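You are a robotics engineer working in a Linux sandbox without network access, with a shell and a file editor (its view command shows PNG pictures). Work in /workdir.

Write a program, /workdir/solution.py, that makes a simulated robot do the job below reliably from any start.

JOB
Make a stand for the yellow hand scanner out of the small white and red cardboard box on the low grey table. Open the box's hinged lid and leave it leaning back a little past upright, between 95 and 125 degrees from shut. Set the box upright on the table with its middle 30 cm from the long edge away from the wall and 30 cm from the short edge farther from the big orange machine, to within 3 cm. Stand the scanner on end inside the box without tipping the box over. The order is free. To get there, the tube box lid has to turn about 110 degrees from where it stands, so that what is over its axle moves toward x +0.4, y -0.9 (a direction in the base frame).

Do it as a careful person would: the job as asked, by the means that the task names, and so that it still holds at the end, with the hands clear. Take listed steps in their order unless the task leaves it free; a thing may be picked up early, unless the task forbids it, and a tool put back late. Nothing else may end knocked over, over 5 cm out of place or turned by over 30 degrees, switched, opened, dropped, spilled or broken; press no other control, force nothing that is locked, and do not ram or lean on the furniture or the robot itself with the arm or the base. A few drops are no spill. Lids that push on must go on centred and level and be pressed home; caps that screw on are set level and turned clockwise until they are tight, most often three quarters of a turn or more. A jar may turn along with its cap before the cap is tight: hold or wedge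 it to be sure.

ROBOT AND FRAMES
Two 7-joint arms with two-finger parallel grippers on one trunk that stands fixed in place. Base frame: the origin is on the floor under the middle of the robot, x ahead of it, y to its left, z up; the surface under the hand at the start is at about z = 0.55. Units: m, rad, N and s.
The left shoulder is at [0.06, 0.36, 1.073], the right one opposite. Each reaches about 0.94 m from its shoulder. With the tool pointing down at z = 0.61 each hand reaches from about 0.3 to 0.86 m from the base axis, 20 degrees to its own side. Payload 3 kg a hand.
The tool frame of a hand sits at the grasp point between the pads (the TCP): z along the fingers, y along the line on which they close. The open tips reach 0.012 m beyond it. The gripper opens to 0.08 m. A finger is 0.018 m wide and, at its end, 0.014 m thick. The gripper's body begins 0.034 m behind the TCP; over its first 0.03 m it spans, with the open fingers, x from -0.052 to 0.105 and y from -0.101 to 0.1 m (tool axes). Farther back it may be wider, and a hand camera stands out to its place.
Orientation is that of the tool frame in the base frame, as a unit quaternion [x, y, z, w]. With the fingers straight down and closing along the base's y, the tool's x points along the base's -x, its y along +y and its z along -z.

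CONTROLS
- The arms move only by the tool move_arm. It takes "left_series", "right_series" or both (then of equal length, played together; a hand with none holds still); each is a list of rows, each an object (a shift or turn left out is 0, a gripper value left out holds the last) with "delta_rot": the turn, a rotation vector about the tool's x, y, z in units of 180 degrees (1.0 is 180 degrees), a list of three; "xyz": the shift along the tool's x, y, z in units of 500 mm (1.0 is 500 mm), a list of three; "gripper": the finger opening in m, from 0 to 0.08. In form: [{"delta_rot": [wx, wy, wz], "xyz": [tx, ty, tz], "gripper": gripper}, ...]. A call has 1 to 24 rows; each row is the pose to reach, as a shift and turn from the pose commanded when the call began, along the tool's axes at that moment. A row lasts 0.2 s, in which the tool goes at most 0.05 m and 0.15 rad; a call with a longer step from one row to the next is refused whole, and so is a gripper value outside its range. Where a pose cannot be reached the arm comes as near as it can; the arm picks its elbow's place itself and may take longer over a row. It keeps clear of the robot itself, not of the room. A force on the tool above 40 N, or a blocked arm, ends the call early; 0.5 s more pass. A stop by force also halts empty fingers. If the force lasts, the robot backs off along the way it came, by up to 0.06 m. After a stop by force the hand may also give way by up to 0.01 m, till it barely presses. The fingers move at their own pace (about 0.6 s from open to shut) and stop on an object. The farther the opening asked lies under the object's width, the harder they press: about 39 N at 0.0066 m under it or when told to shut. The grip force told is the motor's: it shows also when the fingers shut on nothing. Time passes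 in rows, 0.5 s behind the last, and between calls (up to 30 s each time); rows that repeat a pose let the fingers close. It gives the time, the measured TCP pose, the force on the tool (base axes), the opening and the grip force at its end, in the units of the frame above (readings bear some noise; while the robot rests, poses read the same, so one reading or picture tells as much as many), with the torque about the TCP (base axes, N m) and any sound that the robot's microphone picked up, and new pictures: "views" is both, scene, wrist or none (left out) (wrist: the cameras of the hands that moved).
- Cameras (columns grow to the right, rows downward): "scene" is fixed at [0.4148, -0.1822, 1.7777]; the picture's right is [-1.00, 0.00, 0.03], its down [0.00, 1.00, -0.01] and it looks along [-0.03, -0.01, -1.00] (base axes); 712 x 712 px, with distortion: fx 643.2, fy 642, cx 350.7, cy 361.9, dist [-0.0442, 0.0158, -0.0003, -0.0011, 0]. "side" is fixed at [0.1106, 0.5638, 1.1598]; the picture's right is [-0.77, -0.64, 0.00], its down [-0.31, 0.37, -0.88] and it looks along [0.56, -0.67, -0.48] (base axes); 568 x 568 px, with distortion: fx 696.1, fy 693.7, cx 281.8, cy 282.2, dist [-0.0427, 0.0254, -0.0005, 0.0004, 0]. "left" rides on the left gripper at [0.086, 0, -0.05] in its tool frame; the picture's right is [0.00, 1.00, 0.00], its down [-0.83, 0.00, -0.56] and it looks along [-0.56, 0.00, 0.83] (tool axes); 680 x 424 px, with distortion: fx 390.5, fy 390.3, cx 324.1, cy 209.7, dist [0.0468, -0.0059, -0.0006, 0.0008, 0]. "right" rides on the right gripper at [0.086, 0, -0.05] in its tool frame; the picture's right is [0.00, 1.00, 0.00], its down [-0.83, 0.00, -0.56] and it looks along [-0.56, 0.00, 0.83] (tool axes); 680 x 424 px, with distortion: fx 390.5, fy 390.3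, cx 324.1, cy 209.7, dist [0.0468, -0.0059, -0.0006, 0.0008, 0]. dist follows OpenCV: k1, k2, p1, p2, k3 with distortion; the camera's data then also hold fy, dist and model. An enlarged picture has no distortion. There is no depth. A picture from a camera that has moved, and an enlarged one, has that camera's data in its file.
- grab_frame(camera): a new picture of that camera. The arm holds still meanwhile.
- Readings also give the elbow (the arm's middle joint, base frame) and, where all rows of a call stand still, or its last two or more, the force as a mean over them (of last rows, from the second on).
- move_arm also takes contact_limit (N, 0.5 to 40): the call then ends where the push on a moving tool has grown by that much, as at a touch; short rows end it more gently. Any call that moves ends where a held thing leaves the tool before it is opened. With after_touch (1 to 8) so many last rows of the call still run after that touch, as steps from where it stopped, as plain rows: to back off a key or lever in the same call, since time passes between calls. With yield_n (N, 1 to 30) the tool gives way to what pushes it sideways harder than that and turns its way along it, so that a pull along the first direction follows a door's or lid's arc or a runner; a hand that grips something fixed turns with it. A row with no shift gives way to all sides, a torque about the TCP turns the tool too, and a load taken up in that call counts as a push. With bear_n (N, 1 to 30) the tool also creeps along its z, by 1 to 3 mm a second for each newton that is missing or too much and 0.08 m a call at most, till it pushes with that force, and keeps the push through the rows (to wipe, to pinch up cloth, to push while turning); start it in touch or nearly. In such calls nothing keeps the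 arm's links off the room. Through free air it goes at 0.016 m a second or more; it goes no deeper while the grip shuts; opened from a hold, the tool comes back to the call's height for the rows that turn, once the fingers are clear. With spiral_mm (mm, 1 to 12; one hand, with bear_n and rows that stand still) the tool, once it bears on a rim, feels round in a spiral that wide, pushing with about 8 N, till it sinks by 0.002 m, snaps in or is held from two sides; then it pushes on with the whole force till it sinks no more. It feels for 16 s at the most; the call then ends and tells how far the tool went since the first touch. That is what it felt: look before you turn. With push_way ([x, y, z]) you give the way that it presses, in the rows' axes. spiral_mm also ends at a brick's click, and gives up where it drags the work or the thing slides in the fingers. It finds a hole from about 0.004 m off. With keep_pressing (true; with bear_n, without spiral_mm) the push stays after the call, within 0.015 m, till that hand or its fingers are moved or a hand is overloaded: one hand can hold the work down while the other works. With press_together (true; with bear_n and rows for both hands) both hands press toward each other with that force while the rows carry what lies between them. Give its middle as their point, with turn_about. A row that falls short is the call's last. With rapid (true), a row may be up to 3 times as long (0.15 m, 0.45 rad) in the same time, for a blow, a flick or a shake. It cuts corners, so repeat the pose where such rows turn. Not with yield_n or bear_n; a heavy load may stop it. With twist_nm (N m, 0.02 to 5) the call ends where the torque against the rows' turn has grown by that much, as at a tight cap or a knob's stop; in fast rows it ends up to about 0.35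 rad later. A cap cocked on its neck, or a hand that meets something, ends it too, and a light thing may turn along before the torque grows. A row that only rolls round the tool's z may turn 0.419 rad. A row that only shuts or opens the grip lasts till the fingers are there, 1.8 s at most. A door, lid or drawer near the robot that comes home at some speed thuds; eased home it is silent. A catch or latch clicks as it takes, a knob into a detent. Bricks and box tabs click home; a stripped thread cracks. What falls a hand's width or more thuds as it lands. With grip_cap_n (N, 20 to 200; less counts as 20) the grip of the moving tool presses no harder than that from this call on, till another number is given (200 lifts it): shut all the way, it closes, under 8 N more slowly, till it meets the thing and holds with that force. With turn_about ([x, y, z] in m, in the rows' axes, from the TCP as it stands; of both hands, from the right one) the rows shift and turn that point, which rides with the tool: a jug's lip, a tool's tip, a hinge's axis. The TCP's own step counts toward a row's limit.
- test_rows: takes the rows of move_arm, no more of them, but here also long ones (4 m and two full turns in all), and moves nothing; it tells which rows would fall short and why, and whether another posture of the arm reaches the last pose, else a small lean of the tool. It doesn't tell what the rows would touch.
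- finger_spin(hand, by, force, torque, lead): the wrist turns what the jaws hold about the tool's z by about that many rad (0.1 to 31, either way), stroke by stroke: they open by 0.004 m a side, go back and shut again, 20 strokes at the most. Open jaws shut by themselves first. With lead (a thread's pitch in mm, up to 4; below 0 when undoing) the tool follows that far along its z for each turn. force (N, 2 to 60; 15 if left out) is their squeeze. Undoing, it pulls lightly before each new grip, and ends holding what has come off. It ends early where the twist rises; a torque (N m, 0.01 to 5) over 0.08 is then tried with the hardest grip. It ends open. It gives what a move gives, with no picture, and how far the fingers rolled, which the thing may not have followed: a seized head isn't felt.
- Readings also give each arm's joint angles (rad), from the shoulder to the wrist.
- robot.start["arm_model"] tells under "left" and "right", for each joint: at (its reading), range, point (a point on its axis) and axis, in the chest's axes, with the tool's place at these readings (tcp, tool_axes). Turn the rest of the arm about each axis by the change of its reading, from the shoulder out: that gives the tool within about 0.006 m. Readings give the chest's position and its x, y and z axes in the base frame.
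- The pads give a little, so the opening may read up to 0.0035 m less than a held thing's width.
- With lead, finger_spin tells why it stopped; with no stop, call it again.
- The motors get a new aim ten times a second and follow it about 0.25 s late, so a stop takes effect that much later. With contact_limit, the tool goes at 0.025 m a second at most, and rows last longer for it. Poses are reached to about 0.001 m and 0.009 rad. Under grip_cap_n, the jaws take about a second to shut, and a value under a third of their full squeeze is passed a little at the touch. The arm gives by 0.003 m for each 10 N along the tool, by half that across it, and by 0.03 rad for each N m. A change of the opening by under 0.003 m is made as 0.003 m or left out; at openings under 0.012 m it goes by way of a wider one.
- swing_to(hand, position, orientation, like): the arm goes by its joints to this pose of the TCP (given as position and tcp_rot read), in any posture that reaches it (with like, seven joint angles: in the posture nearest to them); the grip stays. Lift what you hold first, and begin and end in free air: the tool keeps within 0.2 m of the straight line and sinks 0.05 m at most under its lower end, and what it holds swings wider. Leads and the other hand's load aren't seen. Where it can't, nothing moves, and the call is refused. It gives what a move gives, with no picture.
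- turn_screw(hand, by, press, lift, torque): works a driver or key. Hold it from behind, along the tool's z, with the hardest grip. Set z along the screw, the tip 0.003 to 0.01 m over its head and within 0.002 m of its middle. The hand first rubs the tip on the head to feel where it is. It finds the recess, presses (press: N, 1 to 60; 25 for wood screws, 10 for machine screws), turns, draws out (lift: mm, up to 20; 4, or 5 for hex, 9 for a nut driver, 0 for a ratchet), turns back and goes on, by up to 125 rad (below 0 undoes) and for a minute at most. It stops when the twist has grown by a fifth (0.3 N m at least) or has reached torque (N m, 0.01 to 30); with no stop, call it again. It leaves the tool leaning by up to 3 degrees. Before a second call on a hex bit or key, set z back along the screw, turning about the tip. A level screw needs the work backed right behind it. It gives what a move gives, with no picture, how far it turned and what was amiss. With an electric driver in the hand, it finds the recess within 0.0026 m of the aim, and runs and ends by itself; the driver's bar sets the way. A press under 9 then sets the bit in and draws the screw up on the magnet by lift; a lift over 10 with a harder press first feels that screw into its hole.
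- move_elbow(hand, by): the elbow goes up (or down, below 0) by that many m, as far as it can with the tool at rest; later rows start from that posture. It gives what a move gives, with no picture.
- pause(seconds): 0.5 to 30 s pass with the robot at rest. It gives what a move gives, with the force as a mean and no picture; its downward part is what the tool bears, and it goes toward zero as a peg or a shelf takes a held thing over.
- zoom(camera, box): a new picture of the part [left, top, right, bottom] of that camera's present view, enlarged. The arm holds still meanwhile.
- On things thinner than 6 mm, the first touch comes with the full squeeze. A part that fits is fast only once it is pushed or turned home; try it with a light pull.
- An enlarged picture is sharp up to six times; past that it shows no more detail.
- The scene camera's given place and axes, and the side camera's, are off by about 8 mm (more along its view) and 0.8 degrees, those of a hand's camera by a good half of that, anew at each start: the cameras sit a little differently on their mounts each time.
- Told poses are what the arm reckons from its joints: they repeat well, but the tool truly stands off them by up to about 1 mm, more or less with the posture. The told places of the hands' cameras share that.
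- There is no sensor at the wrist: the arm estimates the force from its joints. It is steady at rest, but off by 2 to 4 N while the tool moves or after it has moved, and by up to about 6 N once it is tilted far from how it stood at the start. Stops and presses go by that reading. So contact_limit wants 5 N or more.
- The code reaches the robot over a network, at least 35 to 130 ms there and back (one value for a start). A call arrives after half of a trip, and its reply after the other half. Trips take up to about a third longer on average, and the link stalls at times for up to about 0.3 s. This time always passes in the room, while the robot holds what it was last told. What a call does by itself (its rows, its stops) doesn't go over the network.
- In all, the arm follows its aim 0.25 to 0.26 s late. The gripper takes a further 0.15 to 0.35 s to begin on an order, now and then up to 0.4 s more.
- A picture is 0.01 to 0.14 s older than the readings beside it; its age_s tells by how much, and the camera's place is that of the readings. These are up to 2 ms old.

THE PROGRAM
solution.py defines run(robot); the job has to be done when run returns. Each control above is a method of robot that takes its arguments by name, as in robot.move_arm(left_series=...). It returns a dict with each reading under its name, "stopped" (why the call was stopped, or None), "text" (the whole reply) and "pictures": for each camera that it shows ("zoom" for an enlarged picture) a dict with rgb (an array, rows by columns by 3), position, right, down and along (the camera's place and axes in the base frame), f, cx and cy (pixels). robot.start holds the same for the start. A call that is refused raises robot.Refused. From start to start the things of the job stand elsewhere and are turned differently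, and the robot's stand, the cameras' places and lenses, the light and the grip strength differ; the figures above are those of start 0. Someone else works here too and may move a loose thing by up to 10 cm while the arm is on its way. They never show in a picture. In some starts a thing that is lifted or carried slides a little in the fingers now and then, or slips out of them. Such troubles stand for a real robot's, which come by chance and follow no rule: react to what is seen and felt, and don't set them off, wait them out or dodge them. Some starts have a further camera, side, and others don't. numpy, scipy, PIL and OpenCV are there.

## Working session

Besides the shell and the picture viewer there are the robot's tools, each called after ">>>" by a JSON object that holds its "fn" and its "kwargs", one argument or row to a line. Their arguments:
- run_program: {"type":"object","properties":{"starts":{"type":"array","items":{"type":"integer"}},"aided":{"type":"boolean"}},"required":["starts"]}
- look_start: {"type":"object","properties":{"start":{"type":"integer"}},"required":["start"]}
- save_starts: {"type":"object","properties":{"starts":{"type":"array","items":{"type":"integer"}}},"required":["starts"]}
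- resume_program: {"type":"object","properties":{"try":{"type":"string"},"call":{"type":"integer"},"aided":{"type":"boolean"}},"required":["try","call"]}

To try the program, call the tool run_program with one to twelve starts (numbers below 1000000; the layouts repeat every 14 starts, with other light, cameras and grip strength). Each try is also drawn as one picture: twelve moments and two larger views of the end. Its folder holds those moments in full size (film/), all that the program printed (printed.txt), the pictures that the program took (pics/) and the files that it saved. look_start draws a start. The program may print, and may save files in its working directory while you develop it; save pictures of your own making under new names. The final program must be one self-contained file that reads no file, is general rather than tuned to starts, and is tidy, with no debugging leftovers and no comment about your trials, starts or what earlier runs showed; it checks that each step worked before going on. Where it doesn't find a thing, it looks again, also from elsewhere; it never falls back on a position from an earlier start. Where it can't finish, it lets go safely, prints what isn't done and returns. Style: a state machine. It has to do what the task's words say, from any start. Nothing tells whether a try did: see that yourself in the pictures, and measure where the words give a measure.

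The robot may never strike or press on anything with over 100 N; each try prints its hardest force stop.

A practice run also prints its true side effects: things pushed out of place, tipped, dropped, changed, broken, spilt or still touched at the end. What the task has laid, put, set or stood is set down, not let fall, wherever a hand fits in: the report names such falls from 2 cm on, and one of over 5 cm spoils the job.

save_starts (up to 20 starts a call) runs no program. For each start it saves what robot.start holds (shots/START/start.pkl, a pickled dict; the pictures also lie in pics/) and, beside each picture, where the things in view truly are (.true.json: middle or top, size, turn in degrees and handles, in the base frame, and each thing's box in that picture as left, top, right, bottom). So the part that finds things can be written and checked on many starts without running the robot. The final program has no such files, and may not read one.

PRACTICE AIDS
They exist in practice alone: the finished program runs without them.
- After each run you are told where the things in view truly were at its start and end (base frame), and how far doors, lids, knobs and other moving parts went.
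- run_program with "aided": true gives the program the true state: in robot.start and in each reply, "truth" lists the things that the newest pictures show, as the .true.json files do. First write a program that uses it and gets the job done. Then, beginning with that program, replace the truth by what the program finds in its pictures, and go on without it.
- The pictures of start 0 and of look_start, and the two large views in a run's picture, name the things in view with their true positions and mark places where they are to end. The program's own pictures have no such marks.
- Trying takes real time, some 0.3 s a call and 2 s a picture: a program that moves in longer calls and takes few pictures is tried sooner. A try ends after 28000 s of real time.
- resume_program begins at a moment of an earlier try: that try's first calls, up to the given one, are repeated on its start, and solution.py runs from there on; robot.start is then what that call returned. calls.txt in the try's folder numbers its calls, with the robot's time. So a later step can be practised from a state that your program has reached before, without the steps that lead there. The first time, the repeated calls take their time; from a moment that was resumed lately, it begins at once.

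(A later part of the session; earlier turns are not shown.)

View /workdir/view/scenes0.png

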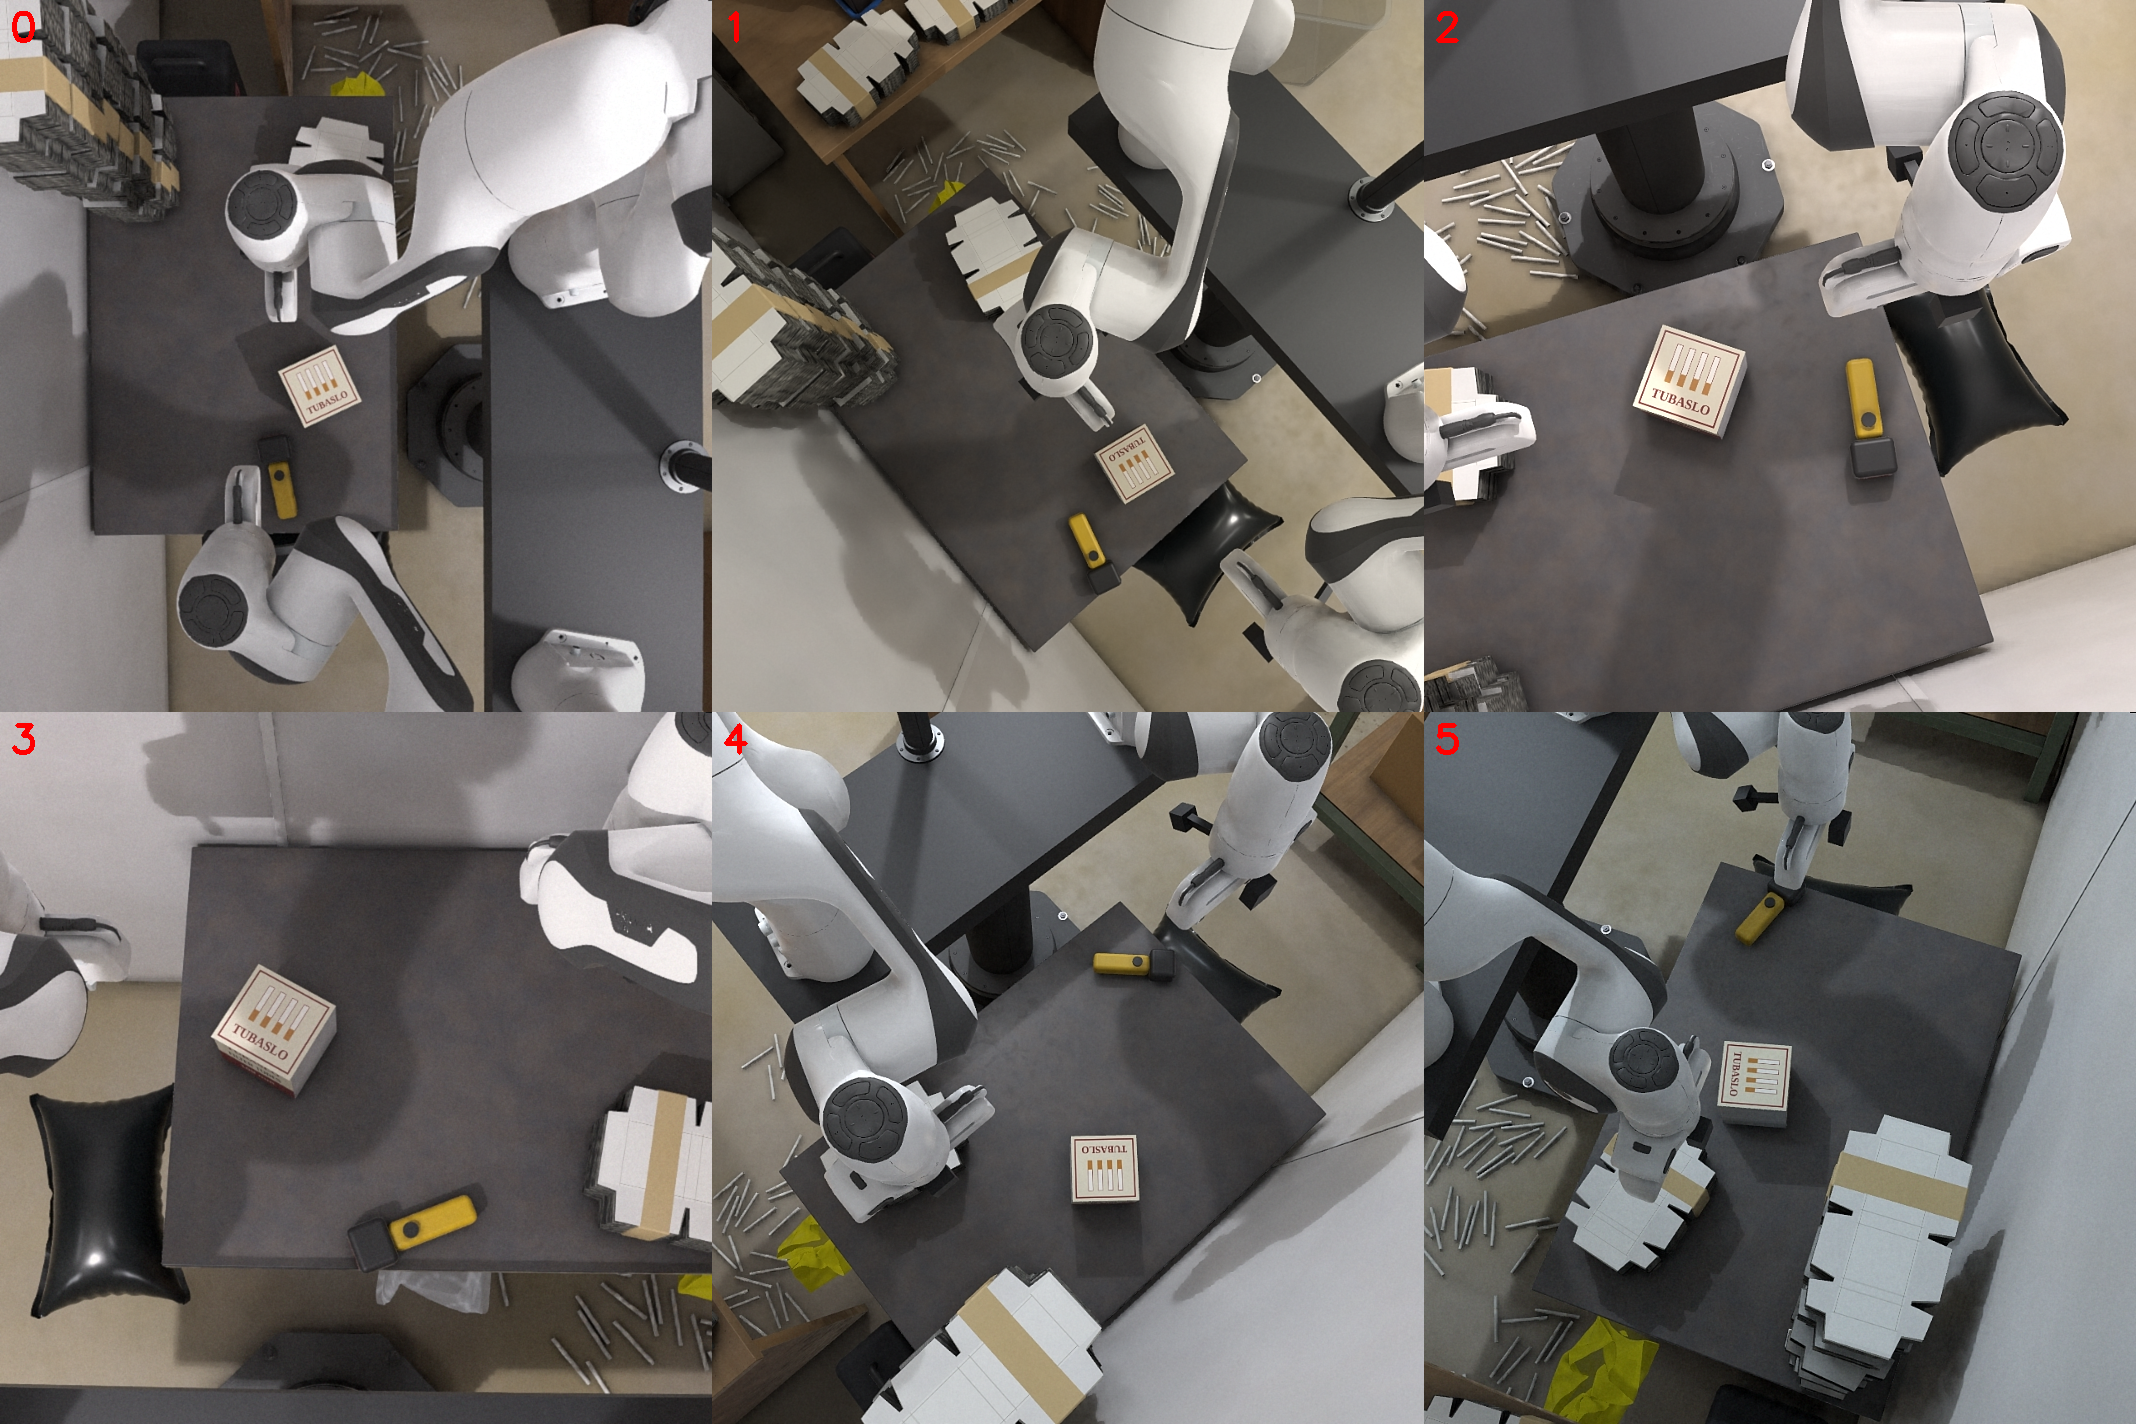

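View /workdir/view/scenes1.png

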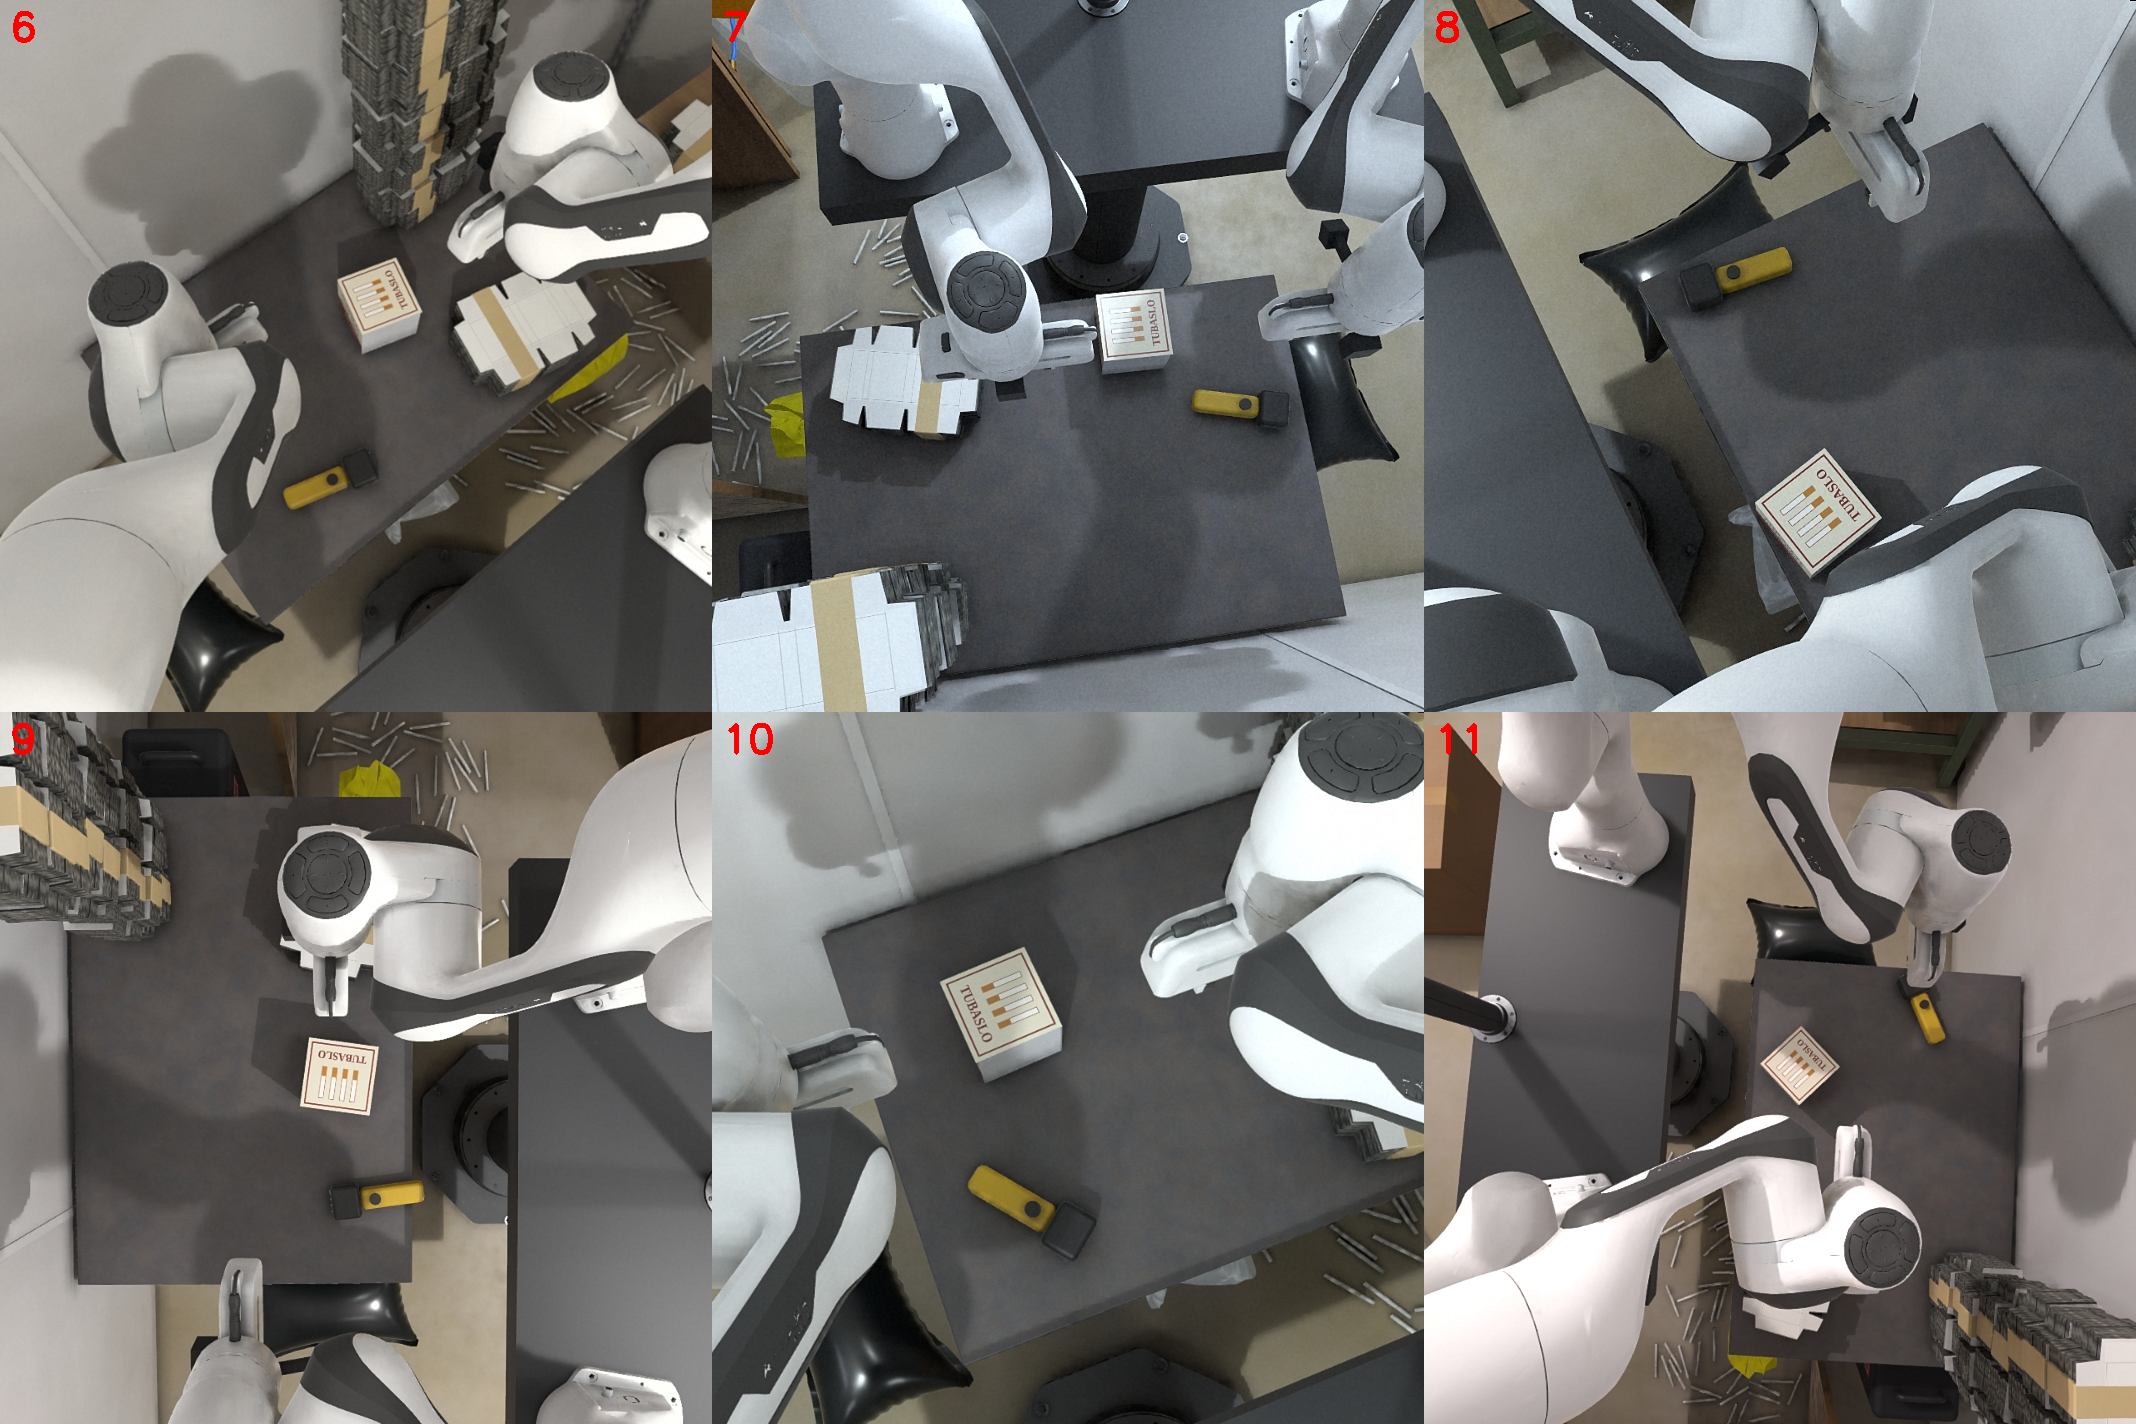

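View /workdir/view/scenes2.png

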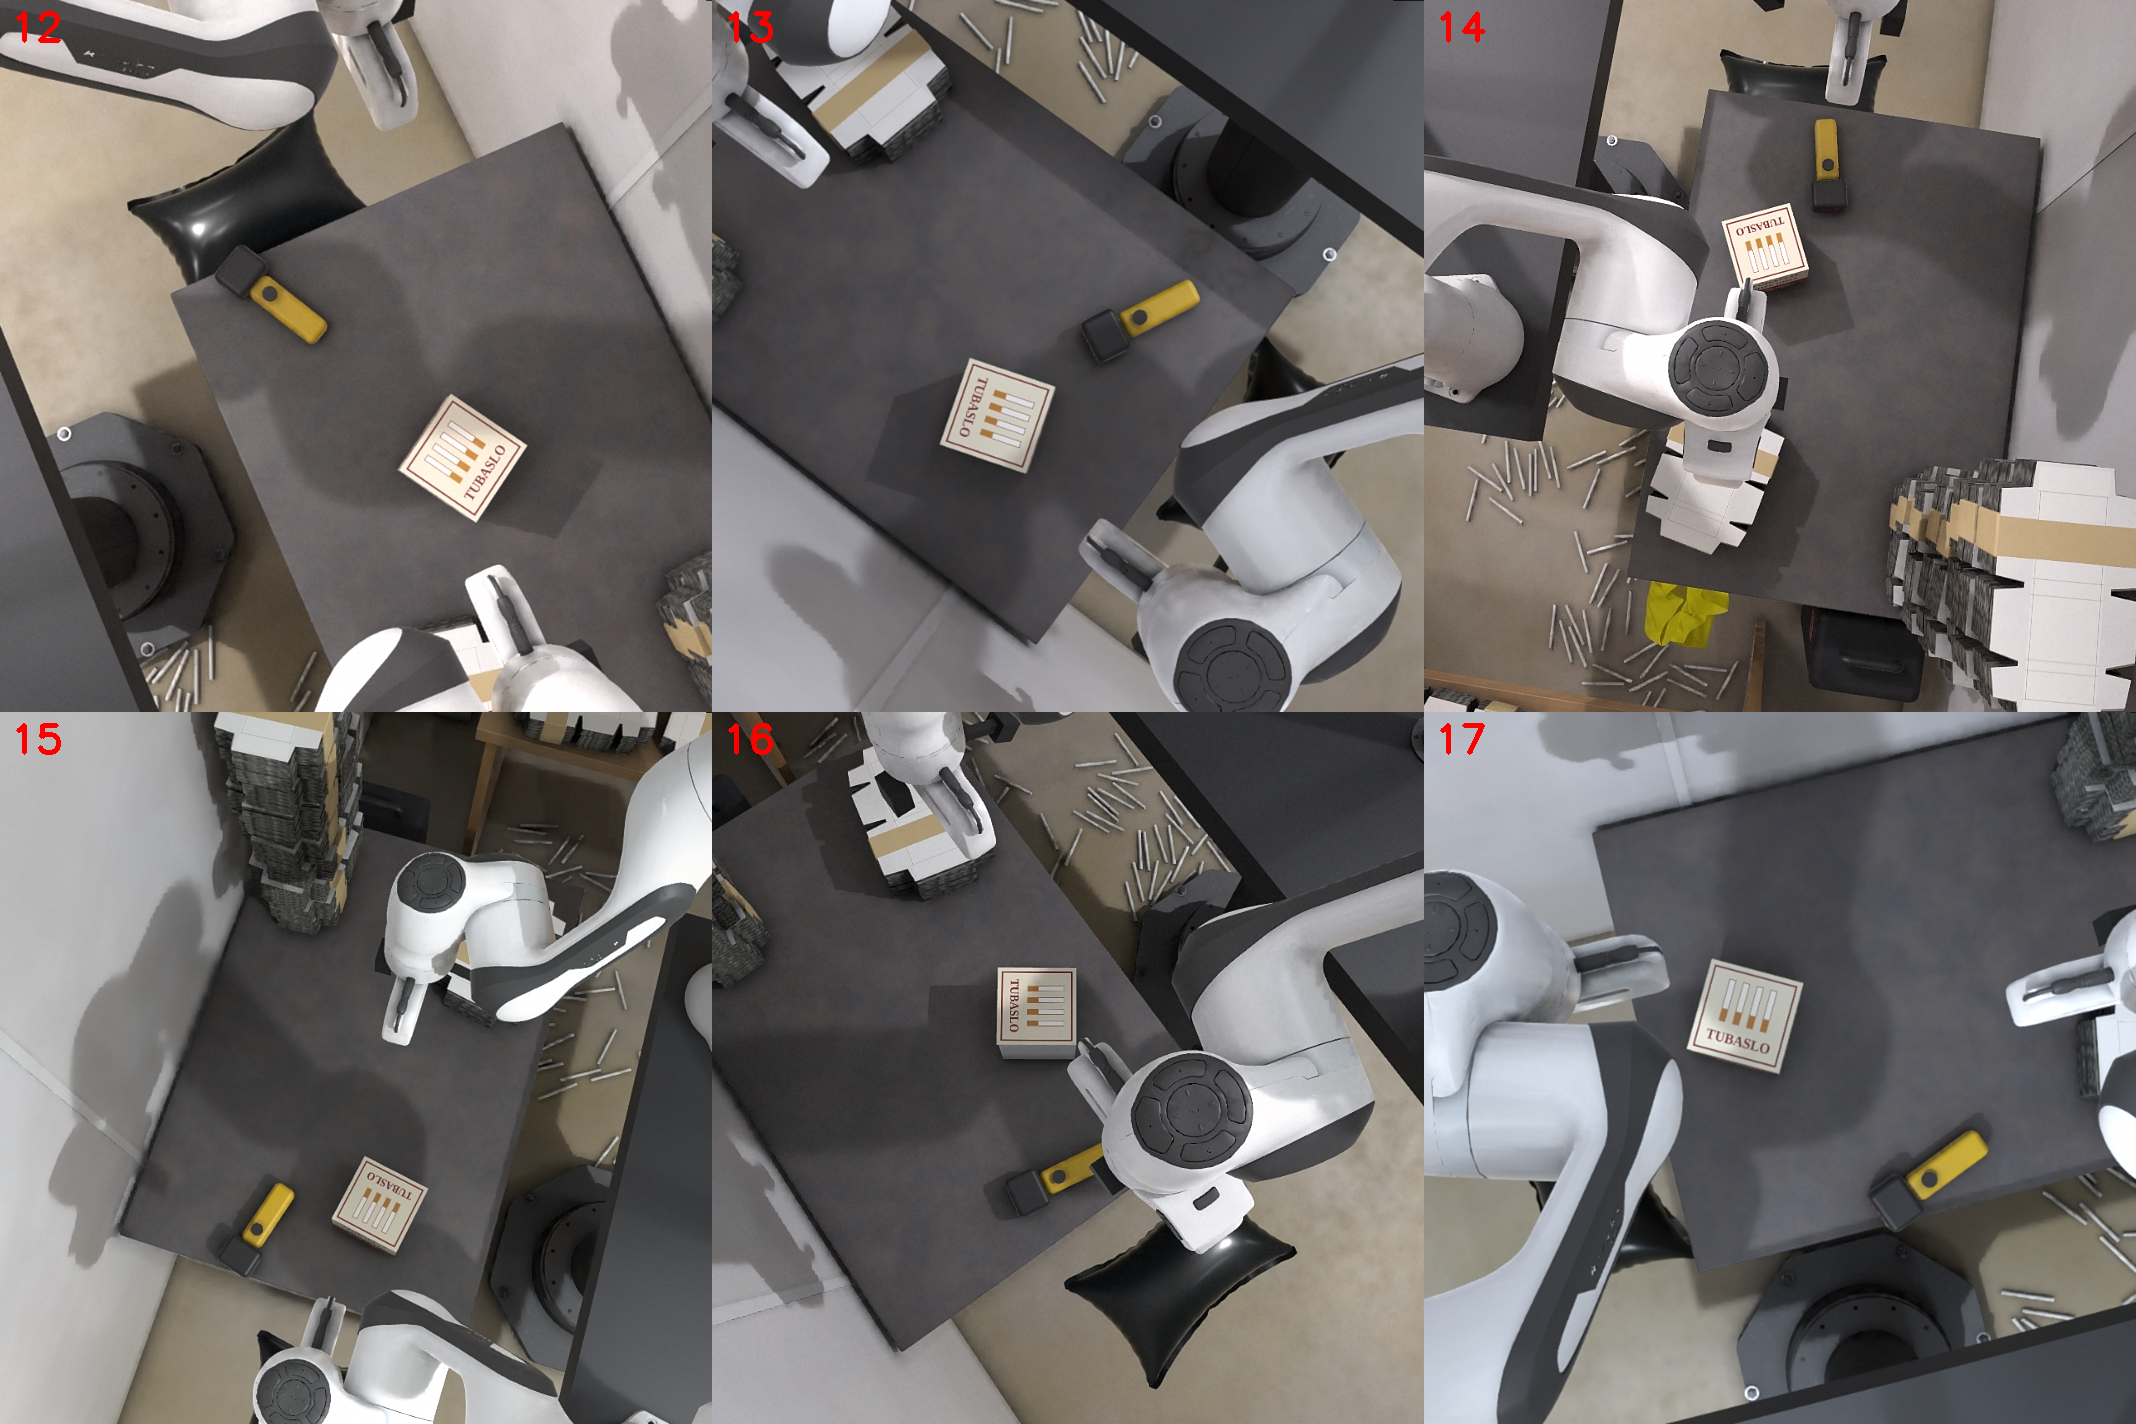

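```bash
cd /workdir; python3 -c "
import json,glob
for i in range(20):
    th={}
    for f in sorted(glob.glob(f'shots/{i}/pics/*.true.json')):
        for t in json.load(open(f))['things']:
            key=t['name']+(str(t['centre'][2]) if 'bundle' in t['name'] else '')
            th[key]=t
    print('---',i)
    for k,t in th.items():
        if 'bundle' in k and t['centre'][2]>0.66: continue
        print('  ',{a:b for a,b in t.items() if a not in('box','foot_top_z','moves','shut_open','now','tilt')})
"
```

```text
--- 0
   {'name': 'tube box lid', 'centre': [0.446, -0.139, 0.646], 'handles': [[0.424, -0.089, 0.646]], 'axis': [0.91, 0.41, 0.0], 'pivot': [0.469, -0.189, 0.645]}
   {'name': 'tube box', 'centre': [0.447, -0.14, 0.597], 'size': [0.112, 0.108, 0.095], 'yaw': -156.0}
   {'name': 'low table', 'top': [0.6, -0.28, 0.55], 'size': [0.56, 0.82], 'yaw': 180.0}
   {'name': 'hand scanner', 'centre': [0.526, 0.036, 0.568], 'size': [0.16, 0.06, 0.036], 'yaw': -79.0}
   {'name': 'scanner button', 'centre': [0.527, 0.031, 0.582], 'handles': [[0.527, 0.031, 0.585]], 'axis': [0.0, 0.0, -1.0]}
   {'name': 'banded blank bundle', 'centre': [0.42, -0.505, 0.587], 'size': [0.235, 0.17, 0.075], 'yaw': -102.0}
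   {'name': 'banded blank bundle', 'centre': [0.779, -0.561, 0.646], 'size': [0.235, 0.13, 0.064], 'yaw': -93.0}
--- 1
   {'name': 'tube box lid', 'centre': [0.492, 0.085, 0.646], 'handles': [[0.482, 0.032, 0.646]], 'axis': [-0.98, 0.18, 0.0], 'pivot': [0.502, 0.14, 0.645]}
   {'name': 'tube box', 'centre': [0.492, 0.087, 0.597], 'size': [0.112, 0.108, 0.095], 'yaw': -10.0}
   {'name': 'low table', 'top': [0.6, -0.18, 0.55], 'size': [0.56, 0.82], 'yaw': 180.0}
   {'name': 'hand scanner', 'centre': [0.669, 0.171, 0.568], 'size': [0.16, 0.06, 0.036], 'yaw': 74.0}
   {'name': 'scanner button', 'centre': [0.67, 0.176, 0.582], 'handles': [[0.67, 0.176, 0.585]], 'axis': [0.0, 0.0, -1.0]}
--- 2
   {'name': 'tube box lid', 'centre': [0.505, -0.034, 0.646], 'handles': [[0.55, -0.066, 0.646]], 'axis': [-0.58, -0.81, 0.0], 'pivot': [0.46, -0.002, 0.645]}
   {'name': 'tube box', 'centre': [0.504, -0.033, 0.597], 'size': [0.112, 0.108, 0.095], 'yaw': 55.0}
   {'name': 'low table', 'top': [0.65, -0.18, 0.55], 'size': [0.56, 0.82], 'yaw': 180.0}
   {'name': 'hand scanner', 'centre': [0.61, 0.177, 0.568], 'size': [0.16, 0.06, 0.036], 'yaw': -9.0}
   {'name': 'banded blank bundle', 'centre': [0.47, -0.405, 0.587], 'size': [0.235, 0.17, 0.075], 'yaw': -102.0}
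   {'name': 'scanner button', 'centre': [0.615, 0.176, 0.582], 'handles': [[0.615, 0.176, 0.585]], 'axis': [0.0, 0.0, -1.0]}
   {'name': 'banded blank bundle', 'centre': [0.829, -0.461, 0.646], 'size': [0.235, 0.13, 0.064], 'yaw': -93.0}
--- 3
   {'name': 'tube box lid', 'centre': [0.592, 0.063, 0.646], 'handles': [[0.544, 0.089, 0.646]], 'axis': [0.49, 0.87, 0.0], 'pivot': [0.64, 0.036, 0.645]}
   {'name': 'tube box', 'centre': [0.593, 0.062, 0.597], 'size': [0.112, 0.108, 0.095], 'yaw': -119.0}
   {'name': 'low table', 'top': [0.6, -0.23, 0.55], 'size': [0.56, 0.82], 'yaw': -180.0}
   {'name': 'hand scanner', 'centre': [0.348, -0.114, 0.568], 'size': [0.16, 0.06, 0.036], 'yaw': 112.0}
   {'name': 'banded blank bundle', 'centre': [0.779, -0.51, 0.646], 'size': [0.235, 0.13, 0.064], 'yaw': -93.0}
   {'name': 'banded blank bundle', 'centre': [0.42, -0.455, 0.587], 'size': [0.235, 0.17, 0.075], 'yaw': -102.0}
   {'name': 'banded blank bundle', 'centre': [0.784, -0.523, 0.582], 'size': [0.235, 0.13, 0.064], 'yaw': -88.0}
--- 4
   {'name': 'tube box lid', 'centre': [0.641, -0.252, 0.646], 'handles': [[0.599, -0.217, 0.646]], 'axis': [0.64, 0.77, 0.0], 'pivot': [0.684, -0.287, 0.645]}
   {'name': 'tube box', 'centre': [0.642, -0.253, 0.597], 'size': [0.112, 0.108, 0.095], 'yaw': -130.0}
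   {'name': 'low table', 'top': [0.55, -0.28, 0.55], 'size': [0.56, 0.82], 'yaw': -180.0}
   {'name': 'hand scanner', 'centre': [0.378, 0.068, 0.568], 'size': [0.16, 0.06, 0.036], 'yaw': 47.0}
   {'name': 'banded blank bundle', 'centre': [0.37, -0.505, 0.587], 'size': [0.235, 0.17, 0.075], 'yaw': -102.0}
   {'name': 'banded blank bundle', 'centre': [0.729, -0.56, 0.646], 'size': [0.235, 0.13, 0.064], 'yaw': -93.0}
   {'name': 'scanner button', 'centre': [0.381, 0.072, 0.582], 'handles': [[0.381, 0.072, 0.585]], 'axis': [0.0, 0.0, -1.0]}
--- 5
   {'name': 'tube box lid', 'centre': [0.578, -0.216, 0.646], 'handles': [[0.525, -0.23, 0.646]], 'axis': [-0.26, 0.97, 0.0], 'pivot': [0.631, -0.202, 0.645]}
   {'name': 'tube box', 'centre': [0.579, -0.216, 0.597], 'size': [0.112, 0.108, 0.095], 'yaw': -75.0}
   {'name': 'low table', 'top': [0.65, -0.23, 0.55], 'size': [0.56, 0.82], 'yaw': -180.0}
   {'name': 'hand scanner', 'centre': [0.475, 0.123, 0.568], 'size': [0.16, 0.06, 0.036], 'yaw': 73.0}
   {'name': 'banded blank bundle', 'centre': [0.47, -0.455, 0.587], 'size': [0.235, 0.17, 0.075], 'yaw': -102.0}
   {'name': 'scanner button', 'centre': [0.477, 0.128, 0.582], 'handles': [[0.477, 0.128, 0.585]], 'axis': [0.0, 0.0, -1.0]}
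   {'name': 'banded blank bundle', 'centre': [0.829, -0.51, 0.646], 'size': [0.235, 0.13, 0.064], 'yaw': -93.0}
   {'name': 'banded blank bundle', 'centre': [0.834, -0.523, 0.582], 'size': [0.235, 0.13, 0.064], 'yaw': -88.0}
--- 6
   {'name': 'tube box lid', 'centre': [0.609, -0.228, 0.646], 'handles': [[0.594, -0.281, 0.646]], 'axis': [-0.96, 0.27, 0.0], 'pivot': [0.624, -0.175, 0.645]}
   {'name': 'tube box', 'centre': [0.609, -0.227, 0.597], 'size': [0.112, 0.108, 0.095], 'yaw': -16.0}
   {'name': 'low table', 'top': [0.6, -0.18, 0.55], 'size': [0.56, 0.82], 'yaw': -180.0}
   {'name': 'hand scanner', 'centre': [0.418, 0.028, 0.568], 'size': [0.16, 0.06, 0.036], 'yaw': -105.0}
   {'name': 'banded blank bundle', 'centre': [0.42, -0.405, 0.587], 'size': [0.235, 0.17, 0.075], 'yaw': -102.0}
   {'name': 'scanner button', 'centre': [0.417, 0.023, 0.582], 'handles': [[0.417, 0.023, 0.585]], 'axis': [0.0, 0.0, -1.0]}
   {'name': 'banded blank bundle', 'centre': [0.779, -0.46, 0.646], 'size': [0.235, 0.13, 0.064], 'yaw': -93.0}
--- 7
   {'name': 'tube box lid', 'centre': [0.387, -0.028, 0.646], 'handles': [[0.389, 0.027, 0.646]], 'axis': [1.0, -0.03, 0.0], 'pivot': [0.385, -0.083, 0.645]}
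   {'name': 'tube box', 'centre': [0.387, -0.029, 0.597], 'size': [0.112, 0.108, 0.095], 'yaw': 178.0}
   {'name': 'low table', 'top': [0.6, -0.18, 0.55], 'size': [0.56, 0.82], 'yaw': -180.0}
   {'name': 'hand scanner', 'centre': [0.53, 0.138, 0.568], 'size': [0.16, 0.06, 0.036], 'yaw': 75.0}
   {'name': 'scanner button', 'centre': [0.531, 0.143, 0.582], 'handles': [[0.531, 0.143, 0.585]], 'axis': [0.0, 0.0, -1.0]}
   {'name': 'banded blank bundle', 'centre': [0.42, -0.405, 0.587], 'size': [0.235, 0.17, 0.075], 'yaw': -102.0}
--- 8
   {'name': 'tube box lid', 'centre': [0.368, -0.222, 0.646], 'handles': [[0.422, -0.211, 0.646]], 'axis': [0.19, -0.98, 0.0], 'pivot': [0.314, -0.232, 0.645]}
   {'name': 'tube box', 'centre': [0.367, -0.222, 0.597], 'size': [0.112, 0.108, 0.095], 'yaw': 101.0}
   {'name': 'low table', 'top': [0.6, -0.23, 0.55], 'size': [0.56, 0.82], 'yaw': -180.0}
   {'name': 'hand scanner', 'centre': [0.433, 0.137, 0.568], 'size': [0.16, 0.06, 0.036], 'yaw': 172.0}
   {'name': 'banded blank bundle', 'centre': [0.42, -0.455, 0.587], 'size': [0.235, 0.17, 0.075], 'yaw': -102.0}
   {'name': 'banded blank bundle', 'centre': [0.779, -0.51, 0.646], 'size': [0.235, 0.13, 0.064], 'yaw': -93.0}
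   {'name': 'scanner button', 'centre': [0.428, 0.138, 0.582], 'handles': [[0.428, 0.138, 0.585]], 'axis': [0.0, 0.0, -1.0]}
--- 9
   {'name': 'tube box lid', 'centre': [0.427, -0.17, 0.646], 'handles': [[0.419, -0.224, 0.646]], 'axis': [-0.99, 0.14, 0.0], 'pivot': [0.435, -0.116, 0.645]}
   {'name': 'tube box', 'centre': [0.427, -0.169, 0.597], 'size': [0.112, 0.108, 0.095], 'yaw': -8.0}
   {'name': 'low table', 'top': [0.6, -0.23, 0.55], 'size': [0.56, 0.82], 'yaw': -180.0}
   {'name': 'hand scanner', 'centre': [0.362, 0.041, 0.568], 'size': [0.16, 0.06, 0.036], 'yaw': 7.0}
   {'name': 'banded blank bundle', 'centre': [0.42, -0.455, 0.587], 'size': [0.235, 0.17, 0.075], 'yaw': -102.0}
   {'name': 'scanner button', 'centre': [0.367, 0.042, 0.582], 'handles': [[0.367, 0.042, 0.585]], 'axis': [0.0, 0.0, -1.0]}
--- 10
   {'name': 'tube box lid', 'centre': [0.678, -0.038, 0.646], 'handles': [[0.674, 0.017, 0.646]], 'axis': [1.0, 0.07, 0.0], 'pivot': [0.682, -0.093, 0.645]}
   {'name': 'tube box', 'centre': [0.678, -0.039, 0.597], 'size': [0.112, 0.108, 0.095], 'yaw': -176.0}
   {'name': 'low table', 'top': [0.6, -0.28, 0.55], 'size': [0.56, 0.82], 'yaw': 180.0}
   {'name': 'hand scanner', 'centre': [0.446, 0.013, 0.568], 'size': [0.16, 0.06, 0.036], 'yaw': -141.0}
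   {'name': 'scanner button', 'centre': [0.442, 0.01, 0.582], 'handles': [[0.442, 0.01, 0.585]], 'axis': [0.0, 0.0, -1.0]}
--- 11
   {'name': 'tube box lid', 'centre': [0.408, -0.039, 0.646], 'handles': [[0.445, 0.001, 0.646]], 'axis': [0.73, -0.69, 0.0], 'pivot': [0.37, -0.079, 0.645]}
   {'name': 'tube box', 'centre': [0.407, -0.04, 0.597], 'size': [0.112, 0.108, 0.095], 'yaw': 137.0}
   {'name': 'low table', 'top': [0.6, -0.23, 0.55], 'size': [0.56, 0.82], 'yaw': 180.0}
   {'name': 'hand scanner', 'centre': [0.669, 0.11, 0.568], 'size': [0.16, 0.06, 0.036], 'yaw': 116.0}
   {'name': 'scanner button', 'centre': [0.667, 0.114, 0.582], 'handles': [[0.667, 0.114, 0.585]], 'axis': [0.0, 0.0, -1.0]}
   {'name': 'banded blank bundle', 'centre': [0.42, -0.455, 0.587], 'size': [0.235, 0.17, 0.075], 'yaw': -102.0}
--- 12
   {'name': 'tube box lid', 'centre': [0.609, -0.11, 0.646], 'handles': [[0.637, -0.156, 0.646]], 'axis': [-0.85, -0.52, 0.0], 'pivot': [0.58, -0.062, 0.645]}
   {'name': 'tube box', 'centre': [0.608, -0.108, 0.597], 'size': [0.112, 0.108, 0.095], 'yaw': 31.0}
   {'name': 'low table', 'top': [0.65, -0.18, 0.55], 'size': [0.56, 0.82], 'yaw': 180.0}
   {'name': 'hand scanner', 'centre': [0.477, 0.182, 0.568], 'size': [0.16, 0.06, 0.036], 'yaw': 117.0}
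   {'name': 'banded blank bundle', 'centre': [0.47, -0.405, 0.587], 'size': [0.235, 0.17, 0.075], 'yaw': -102.0}
   {'name': 'scanner button', 'centre': [0.475, 0.186, 0.582], 'handles': [[0.475, 0.186, 0.585]], 'axis': [0.0, 0.0, -1.0]}
   {'name': 'banded blank bundle', 'centre': [0.829, -0.461, 0.646], 'size': [0.235, 0.13, 0.064], 'yaw': -93.0}
--- 13
   {'name': 'tube box lid', 'centre': [0.626, -0.067, 0.646], 'handles': [[0.643, -0.118, 0.646]], 'axis': [-0.95, -0.31, 0.0], 'pivot': [0.609, -0.014, 0.645]}
   {'name': 'tube box', 'centre': [0.626, -0.065, 0.597], 'size': [0.112, 0.108, 0.095], 'yaw': 18.0}
   {'name': 'low table', 'top': [0.55, -0.28, 0.55], 'size': [0.56, 0.82], 'yaw': 180.0}
   {'name': 'hand scanner', 'centre': [0.409, 0.002, 0.568], 'size': [0.16, 0.06, 0.036], 'yaw': -26.0}
   {'name': 'banded blank bundle', 'centre': [0.729, -0.561, 0.646], 'size': [0.235, 0.13, 0.064], 'yaw': -93.0}
   {'name': 'scanner button', 'centre': [0.413, 0.0, 0.582], 'handles': [[0.413, 0.0, 0.585]], 'axis': [0.0, 0.0, -1.0]}
--- 14
   {'name': 'tube box lid', 'centre': [0.446, -0.139, 0.646], 'handles': [[0.424, -0.089, 0.646]], 'axis': [0.91, 0.41, 0.0], 'pivot': [0.469, -0.189, 0.645]}
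   {'name': 'tube box', 'centre': [0.447, -0.14, 0.597], 'size': [0.112, 0.108, 0.095], 'yaw': -156.0}
   {'name': 'low table', 'top': [0.6, -0.28, 0.55], 'size': [0.56, 0.82], 'yaw': -180.0}
   {'name': 'hand scanner', 'centre': [0.526, 0.036, 0.568], 'size': [0.16, 0.06, 0.036], 'yaw': -79.0}
   {'name': 'scanner button', 'centre': [0.527, 0.031, 0.582], 'handles': [[0.527, 0.031, 0.585]], 'axis': [0.0, 0.0, -1.0]}
   {'name': 'banded blank bundle', 'centre': [0.42, -0.505, 0.587], 'size': [0.235, 0.17, 0.075], 'yaw': -102.0}
--- 15
   {'name': 'tube box lid', 'centre': [0.492, 0.085, 0.646], 'handles': [[0.482, 0.032, 0.646]], 'axis': [-0.98, 0.18, 0.0], 'pivot': [0.502, 0.14, 0.645]}
   {'name': 'tube box', 'centre': [0.492, 0.087, 0.597], 'size': [0.112, 0.108, 0.095], 'yaw': -10.0}
   {'name': 'low table', 'top': [0.6, -0.18, 0.55], 'size': [0.56, 0.82], 'yaw': 180.0}
   {'name': 'hand scanner', 'centre': [0.669, 0.171, 0.568], 'size': [0.16, 0.06, 0.036], 'yaw': 74.0}
   {'name': 'scanner button', 'centre': [0.67, 0.176, 0.582], 'handles': [[0.67, 0.176, 0.585]], 'axis': [0.0, 0.0, -1.0]}
   {'name': 'banded blank bundle', 'centre': [0.42, -0.405, 0.587], 'size': [0.235, 0.17, 0.075], 'yaw': -102.0}
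--- 16
   {'name': 'tube box lid', 'centre': [0.505, -0.034, 0.646], 'handles': [[0.55, -0.065, 0.646]], 'axis': [-0.58, -0.82, 0.0], 'pivot': [0.46, -0.002, 0.645]}
   {'name': 'tube box', 'centre': [0.504, -0.033, 0.597], 'size': [0.112, 0.108, 0.095], 'yaw': 55.0}
   {'name': 'low table', 'top': [0.65, -0.18, 0.55], 'size': [0.56, 0.82], 'yaw': -180.0}
   {'name': 'hand scanner', 'centre': [0.61, 0.177, 0.568], 'size': [0.16, 0.06, 0.036], 'yaw': -9.0}
   {'name': 'banded blank bundle', 'centre': [0.47, -0.405, 0.587], 'size': [0.235, 0.17, 0.075], 'yaw': -102.0}
   {'name': 'scanner button', 'centre': [0.615, 0.176, 0.582], 'handles': [[0.615, 0.176, 0.585]], 'axis': [0.0, 0.0, -1.0]}
--- 17
   {'name': 'tube box lid', 'centre': [0.592, 0.062, 0.646], 'handles': [[0.544, 0.089, 0.646]], 'axis': [0.49, 0.87, 0.0], 'pivot': [0.64, 0.035, 0.645]}
   {'name': 'tube box', 'centre': [0.593, 0.062, 0.597], 'size': [0.112, 0.108, 0.095], 'yaw': -119.0}
   {'name': 'low table', 'top': [0.6, -0.23, 0.55], 'size': [0.56, 0.82], 'yaw': 180.0}
   {'name': 'hand scanner', 'centre': [0.348, -0.114, 0.568], 'size': [0.16, 0.06, 0.036], 'yaw': 112.0}
   {'name': 'scanner button', 'centre': [0.346, -0.109, 0.582], 'handles': [[0.346, -0.109, 0.585]], 'axis': [0.0, 0.0, -1.0]}
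   {'name': 'banded blank bundle', 'centre': [0.42, -0.455, 0.587], 'size': [0.235, 0.17, 0.075], 'yaw': -102.0}
--- 18
   {'name': 'tube box lid', 'centre': [0.641, -0.252, 0.646], 'handles': [[0.599, -0.218, 0.646]], 'axis': [0.64, 0.77, 0.0], 'pivot': [0.683, -0.288, 0.645]}
   {'name': 'tube box', 'centre': [0.642, -0.253, 0.597], 'size': [0.112, 0.108, 0.095], 'yaw': -130.0}
   {'name': 'low table', 'top': [0.55, -0.28, 0.55], 'size': [0.56, 0.82], 'yaw': 180.0}
   {'name': 'hand scanner', 'centre': [0.378, 0.068, 0.568], 'size': [0.16, 0.06, 0.036], 'yaw': 47.0}
   {'name': 'banded blank bundle', 'centre': [0.37, -0.505, 0.587], 'size': [0.235, 0.17, 0.075], 'yaw': -102.0}
   {'name': 'banded blank bundle', 'centre': [0.729, -0.561, 0.646], 'size': [0.235, 0.13, 0.064], 'yaw': -93.0}
   {'name': 'scanner button', 'centre': [0.381, 0.071, 0.582], 'handles': [[0.381, 0.071, 0.585]], 'axis': [0.0, 0.0, -1.0]}
   {'name': 'banded blank bundle', 'centre': [0.734, -0.573, 0.582], 'size': [0.235, 0.13, 0.064], 'yaw': -88.0}
--- 19
   {'name': 'tube box lid', 'centre': [0.578, -0.216, 0.646], 'handles': [[0.525, -0.23, 0.646]], 'axis': [-0.26, 0.97, 0.0], 'pivot': [0.631, -0.202, 0.645]}
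   {'name': 'tube box', 'centre': [0.579, -0.216, 0.597], 'size': [0.112, 0.108, 0.095], 'yaw': -75.0}
   {'name': 'low table', 'top': [0.65, -0.23, 0.55], 'size': [0.56, 0.82], 'yaw': -180.0}
   {'name': 'hand scanner', 'centre': [0.475, 0.123, 0.568], 'size': [0.16, 0.06, 0.036], 'yaw': 73.0}
   {'name': 'scanner button', 'centre': [0.477, 0.128, 0.582], 'handles': [[0.477, 0.128, 0.585]], 'axis': [0.0, 0.0, -1.0]}
   {'name': 'banded blank bundle', 'centre': [0.47, -0.455, 0.587], 'size': [0.235, 0.17, 0.075], 'yaw': -102.0}
```

```bash
cd /workdir; mkdir -p dev; cat > dev/lib0.py <<'EOF'
import numpy as np, cv2, pickle, time
from scipy.spatial.transform import Rotation as Rot

def unit(v):
    v=np.asarray(v,float); return v/np.linalg.norm(v)
def frame(z,y):
    z=unit(z); y=np.asarray(y,float); y=unit(y-z*(y@z)); return np.column_stack([np.cross(y,z),y,z])
def frame_zx(z,x):
    z=unit(z); x=np.asarray(x,float); x=unit(x-z*(x@z)); return np.column_stack([x,np.cross(z,x),z])
UP=np.array([0,0,1.])
class Bot:
    def __init__(s,robot):
        s.r=robot; s.last=robot.start; s.n=0
    def pose(s,h):
        return np.array(s.last[h+'_position']), Rot.from_quat(s.last[h+'_tcp_rot']).as_matrix()
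    def rows(s,h,way,step=0.04,turn=0.12,grip=None):
        p0,R0=s.pose(h); p,R=p0,R0; out=[]
        for p1,R1 in way:
            p1=np.asarray(p1,float)
            if R1 is None: R1=R
            w=Rot.from_matrix(R.T@R1).as_rotvec()
            n=max(1,int(np.ceil(max(np.linalg.norm(p1-p)/step,np.linalg.norm(w)/turn))))
            for k in range(1,n+1):
                out.append((p+(p1-p)*k/n,R@Rot.from_rotvec(w*k/n).as_matrix()))
            p,R=p1,R1
        return out
    def play(s,h,poses,grip=None,**kw):
        for i in range(0,len(poses),24):
            p0,R0=s.pose(h); rows=[]
            for p,R in poses[i:i+24]:
                r={'xyz':(R0.T@(p-p0)/0.5).tolist(),'delta_rot':(Rot.from_matrix(R0.T@R).as_rotvec()/np.pi).tolist()}
                if grip is not None: r['gripper']=grip
                rows.append(r)
            s.last=s.r.move_arm(**{h+'_series':rows},**kw)
            if s.last['stopped']:
                print('stopped',s.last['stopped']); break
        return s.last
    def move(s,h,way,step=0.04,turn=0.12,grip=None,**kw):
        return s.play(h,s.rows(h,way,step,turn),grip,**kw)
    def swing(s,h,p,R,like=None):
        kw={} if like is None else {'like':list(map(float,like))}
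        s.last=s.r.swing_to(hand=h,position=list(map(float,p)),orientation=Rot.from_matrix(R).as_quat().tolist(),**kw)
        return s.last
    def state(s,h,tag=''):
        l=s.last
        print(tag,h,'t',l['time'],'p',l[h+'_position'],'F',l[h+'_wrist_force'],'w',l[h+'_grip_width'],l[h+'_grip_force'],'q',l[h+'_joint angles'],'stop',l['stopped'])
def thing(rep,name):
    for t in rep['truth'] if isinstance(rep['truth'],list) else rep['truth']['things']:
        if t['name']==name: return t
def project(pic,P):
    d=np.asarray(P,float)-pic['position']
    x=d@pic['right']/(d@pic['along']); y=d@pic['down']/(d@pic['along'])
    return np.array([pic['f']*x+pic['cx'],pic.get('fy',pic['f'])*y+pic['cy']])
def zoom_at(b,cam,pic,P,half):
    u=project(pic,P); H,W=pic['rgb'].shape[:2]
    cx=float(np.clip(u[0],half,W-half)); cy=float(np.clip(u[1],half,H-half))
    return b.r.zoom(camera=cam,box=[cx-half,cy-half,cx+half,cy+half])
EOF
cat > dev/exp1.py <<'EOF'

def run(robot):
    b=Bot(robot)
    print(robot.start['truth'])
    box=thing(robot.start,'tube box'); lid=thing(robot.start,'tube box lid'); sc=thing(robot.start,'hand scanner')
    c=np.array(box['centre']); hd=np.array(lid['handles'][0])
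    P=robot.start['pictures']
    z=zoom_at(b,'side',P['side'],c,60); print(z['text']); print({k:(v if k!='rgb' else v.shape) for k,v in z['pictures']['zoom'].items()})
    zoom_at(b,'scene',P['scene'],c+[0,0,0.05],55)
    zoom_at(b,'side',P['side'],sc['centre'],60)
    zoom_at(b,'scene',P['scene'],sc['centre'],55)
    zoom_at(b,'side',P['side'],robot.start['left_position']+np.array([0,0,0.05]),130)
    zoom_at(b,'side',P['side'],robot.start['right_position']+np.array([0,0,0.05]),90)
    f=unit([*(hd-c)[:2],0]); a=np.cross(UP,f)
    b.move('right',[([0.42,-0.45,0.9],None)])
    # look at the front edge with left camera
    for tilt,dist,dz,side in ((0,0.10,0.03,0.0),(30,0.10,-0.0,0.0),(30,0.07,-0.0,0.05)):
        t=np.radians(tilt)
        R=frame_zx(-UP*np.cos(t)-f*np.sin(t),f)
        p=hd+f*(dist-0.06)+UP*dz+a*side
        r=b.move('left',[(p+UP*0.08,R),(p,R)],views='both'); b.state('left')
        print(r['text'])
        zoom_at(b,'left',r['pictures']['left'],hd+a*0.05,60)
        zoom_at(b,'left',r['pictures']['left'],hd-a*0.05,60)
        zoom_at(b,'side',r['pictures']['side'],p+UP*0.03,100)
        b.move('left',[(p+UP*0.08,R)])
EOF
cat dev/lib0.py dev/exp1.py > solution.py
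```

```text
(no output)
```

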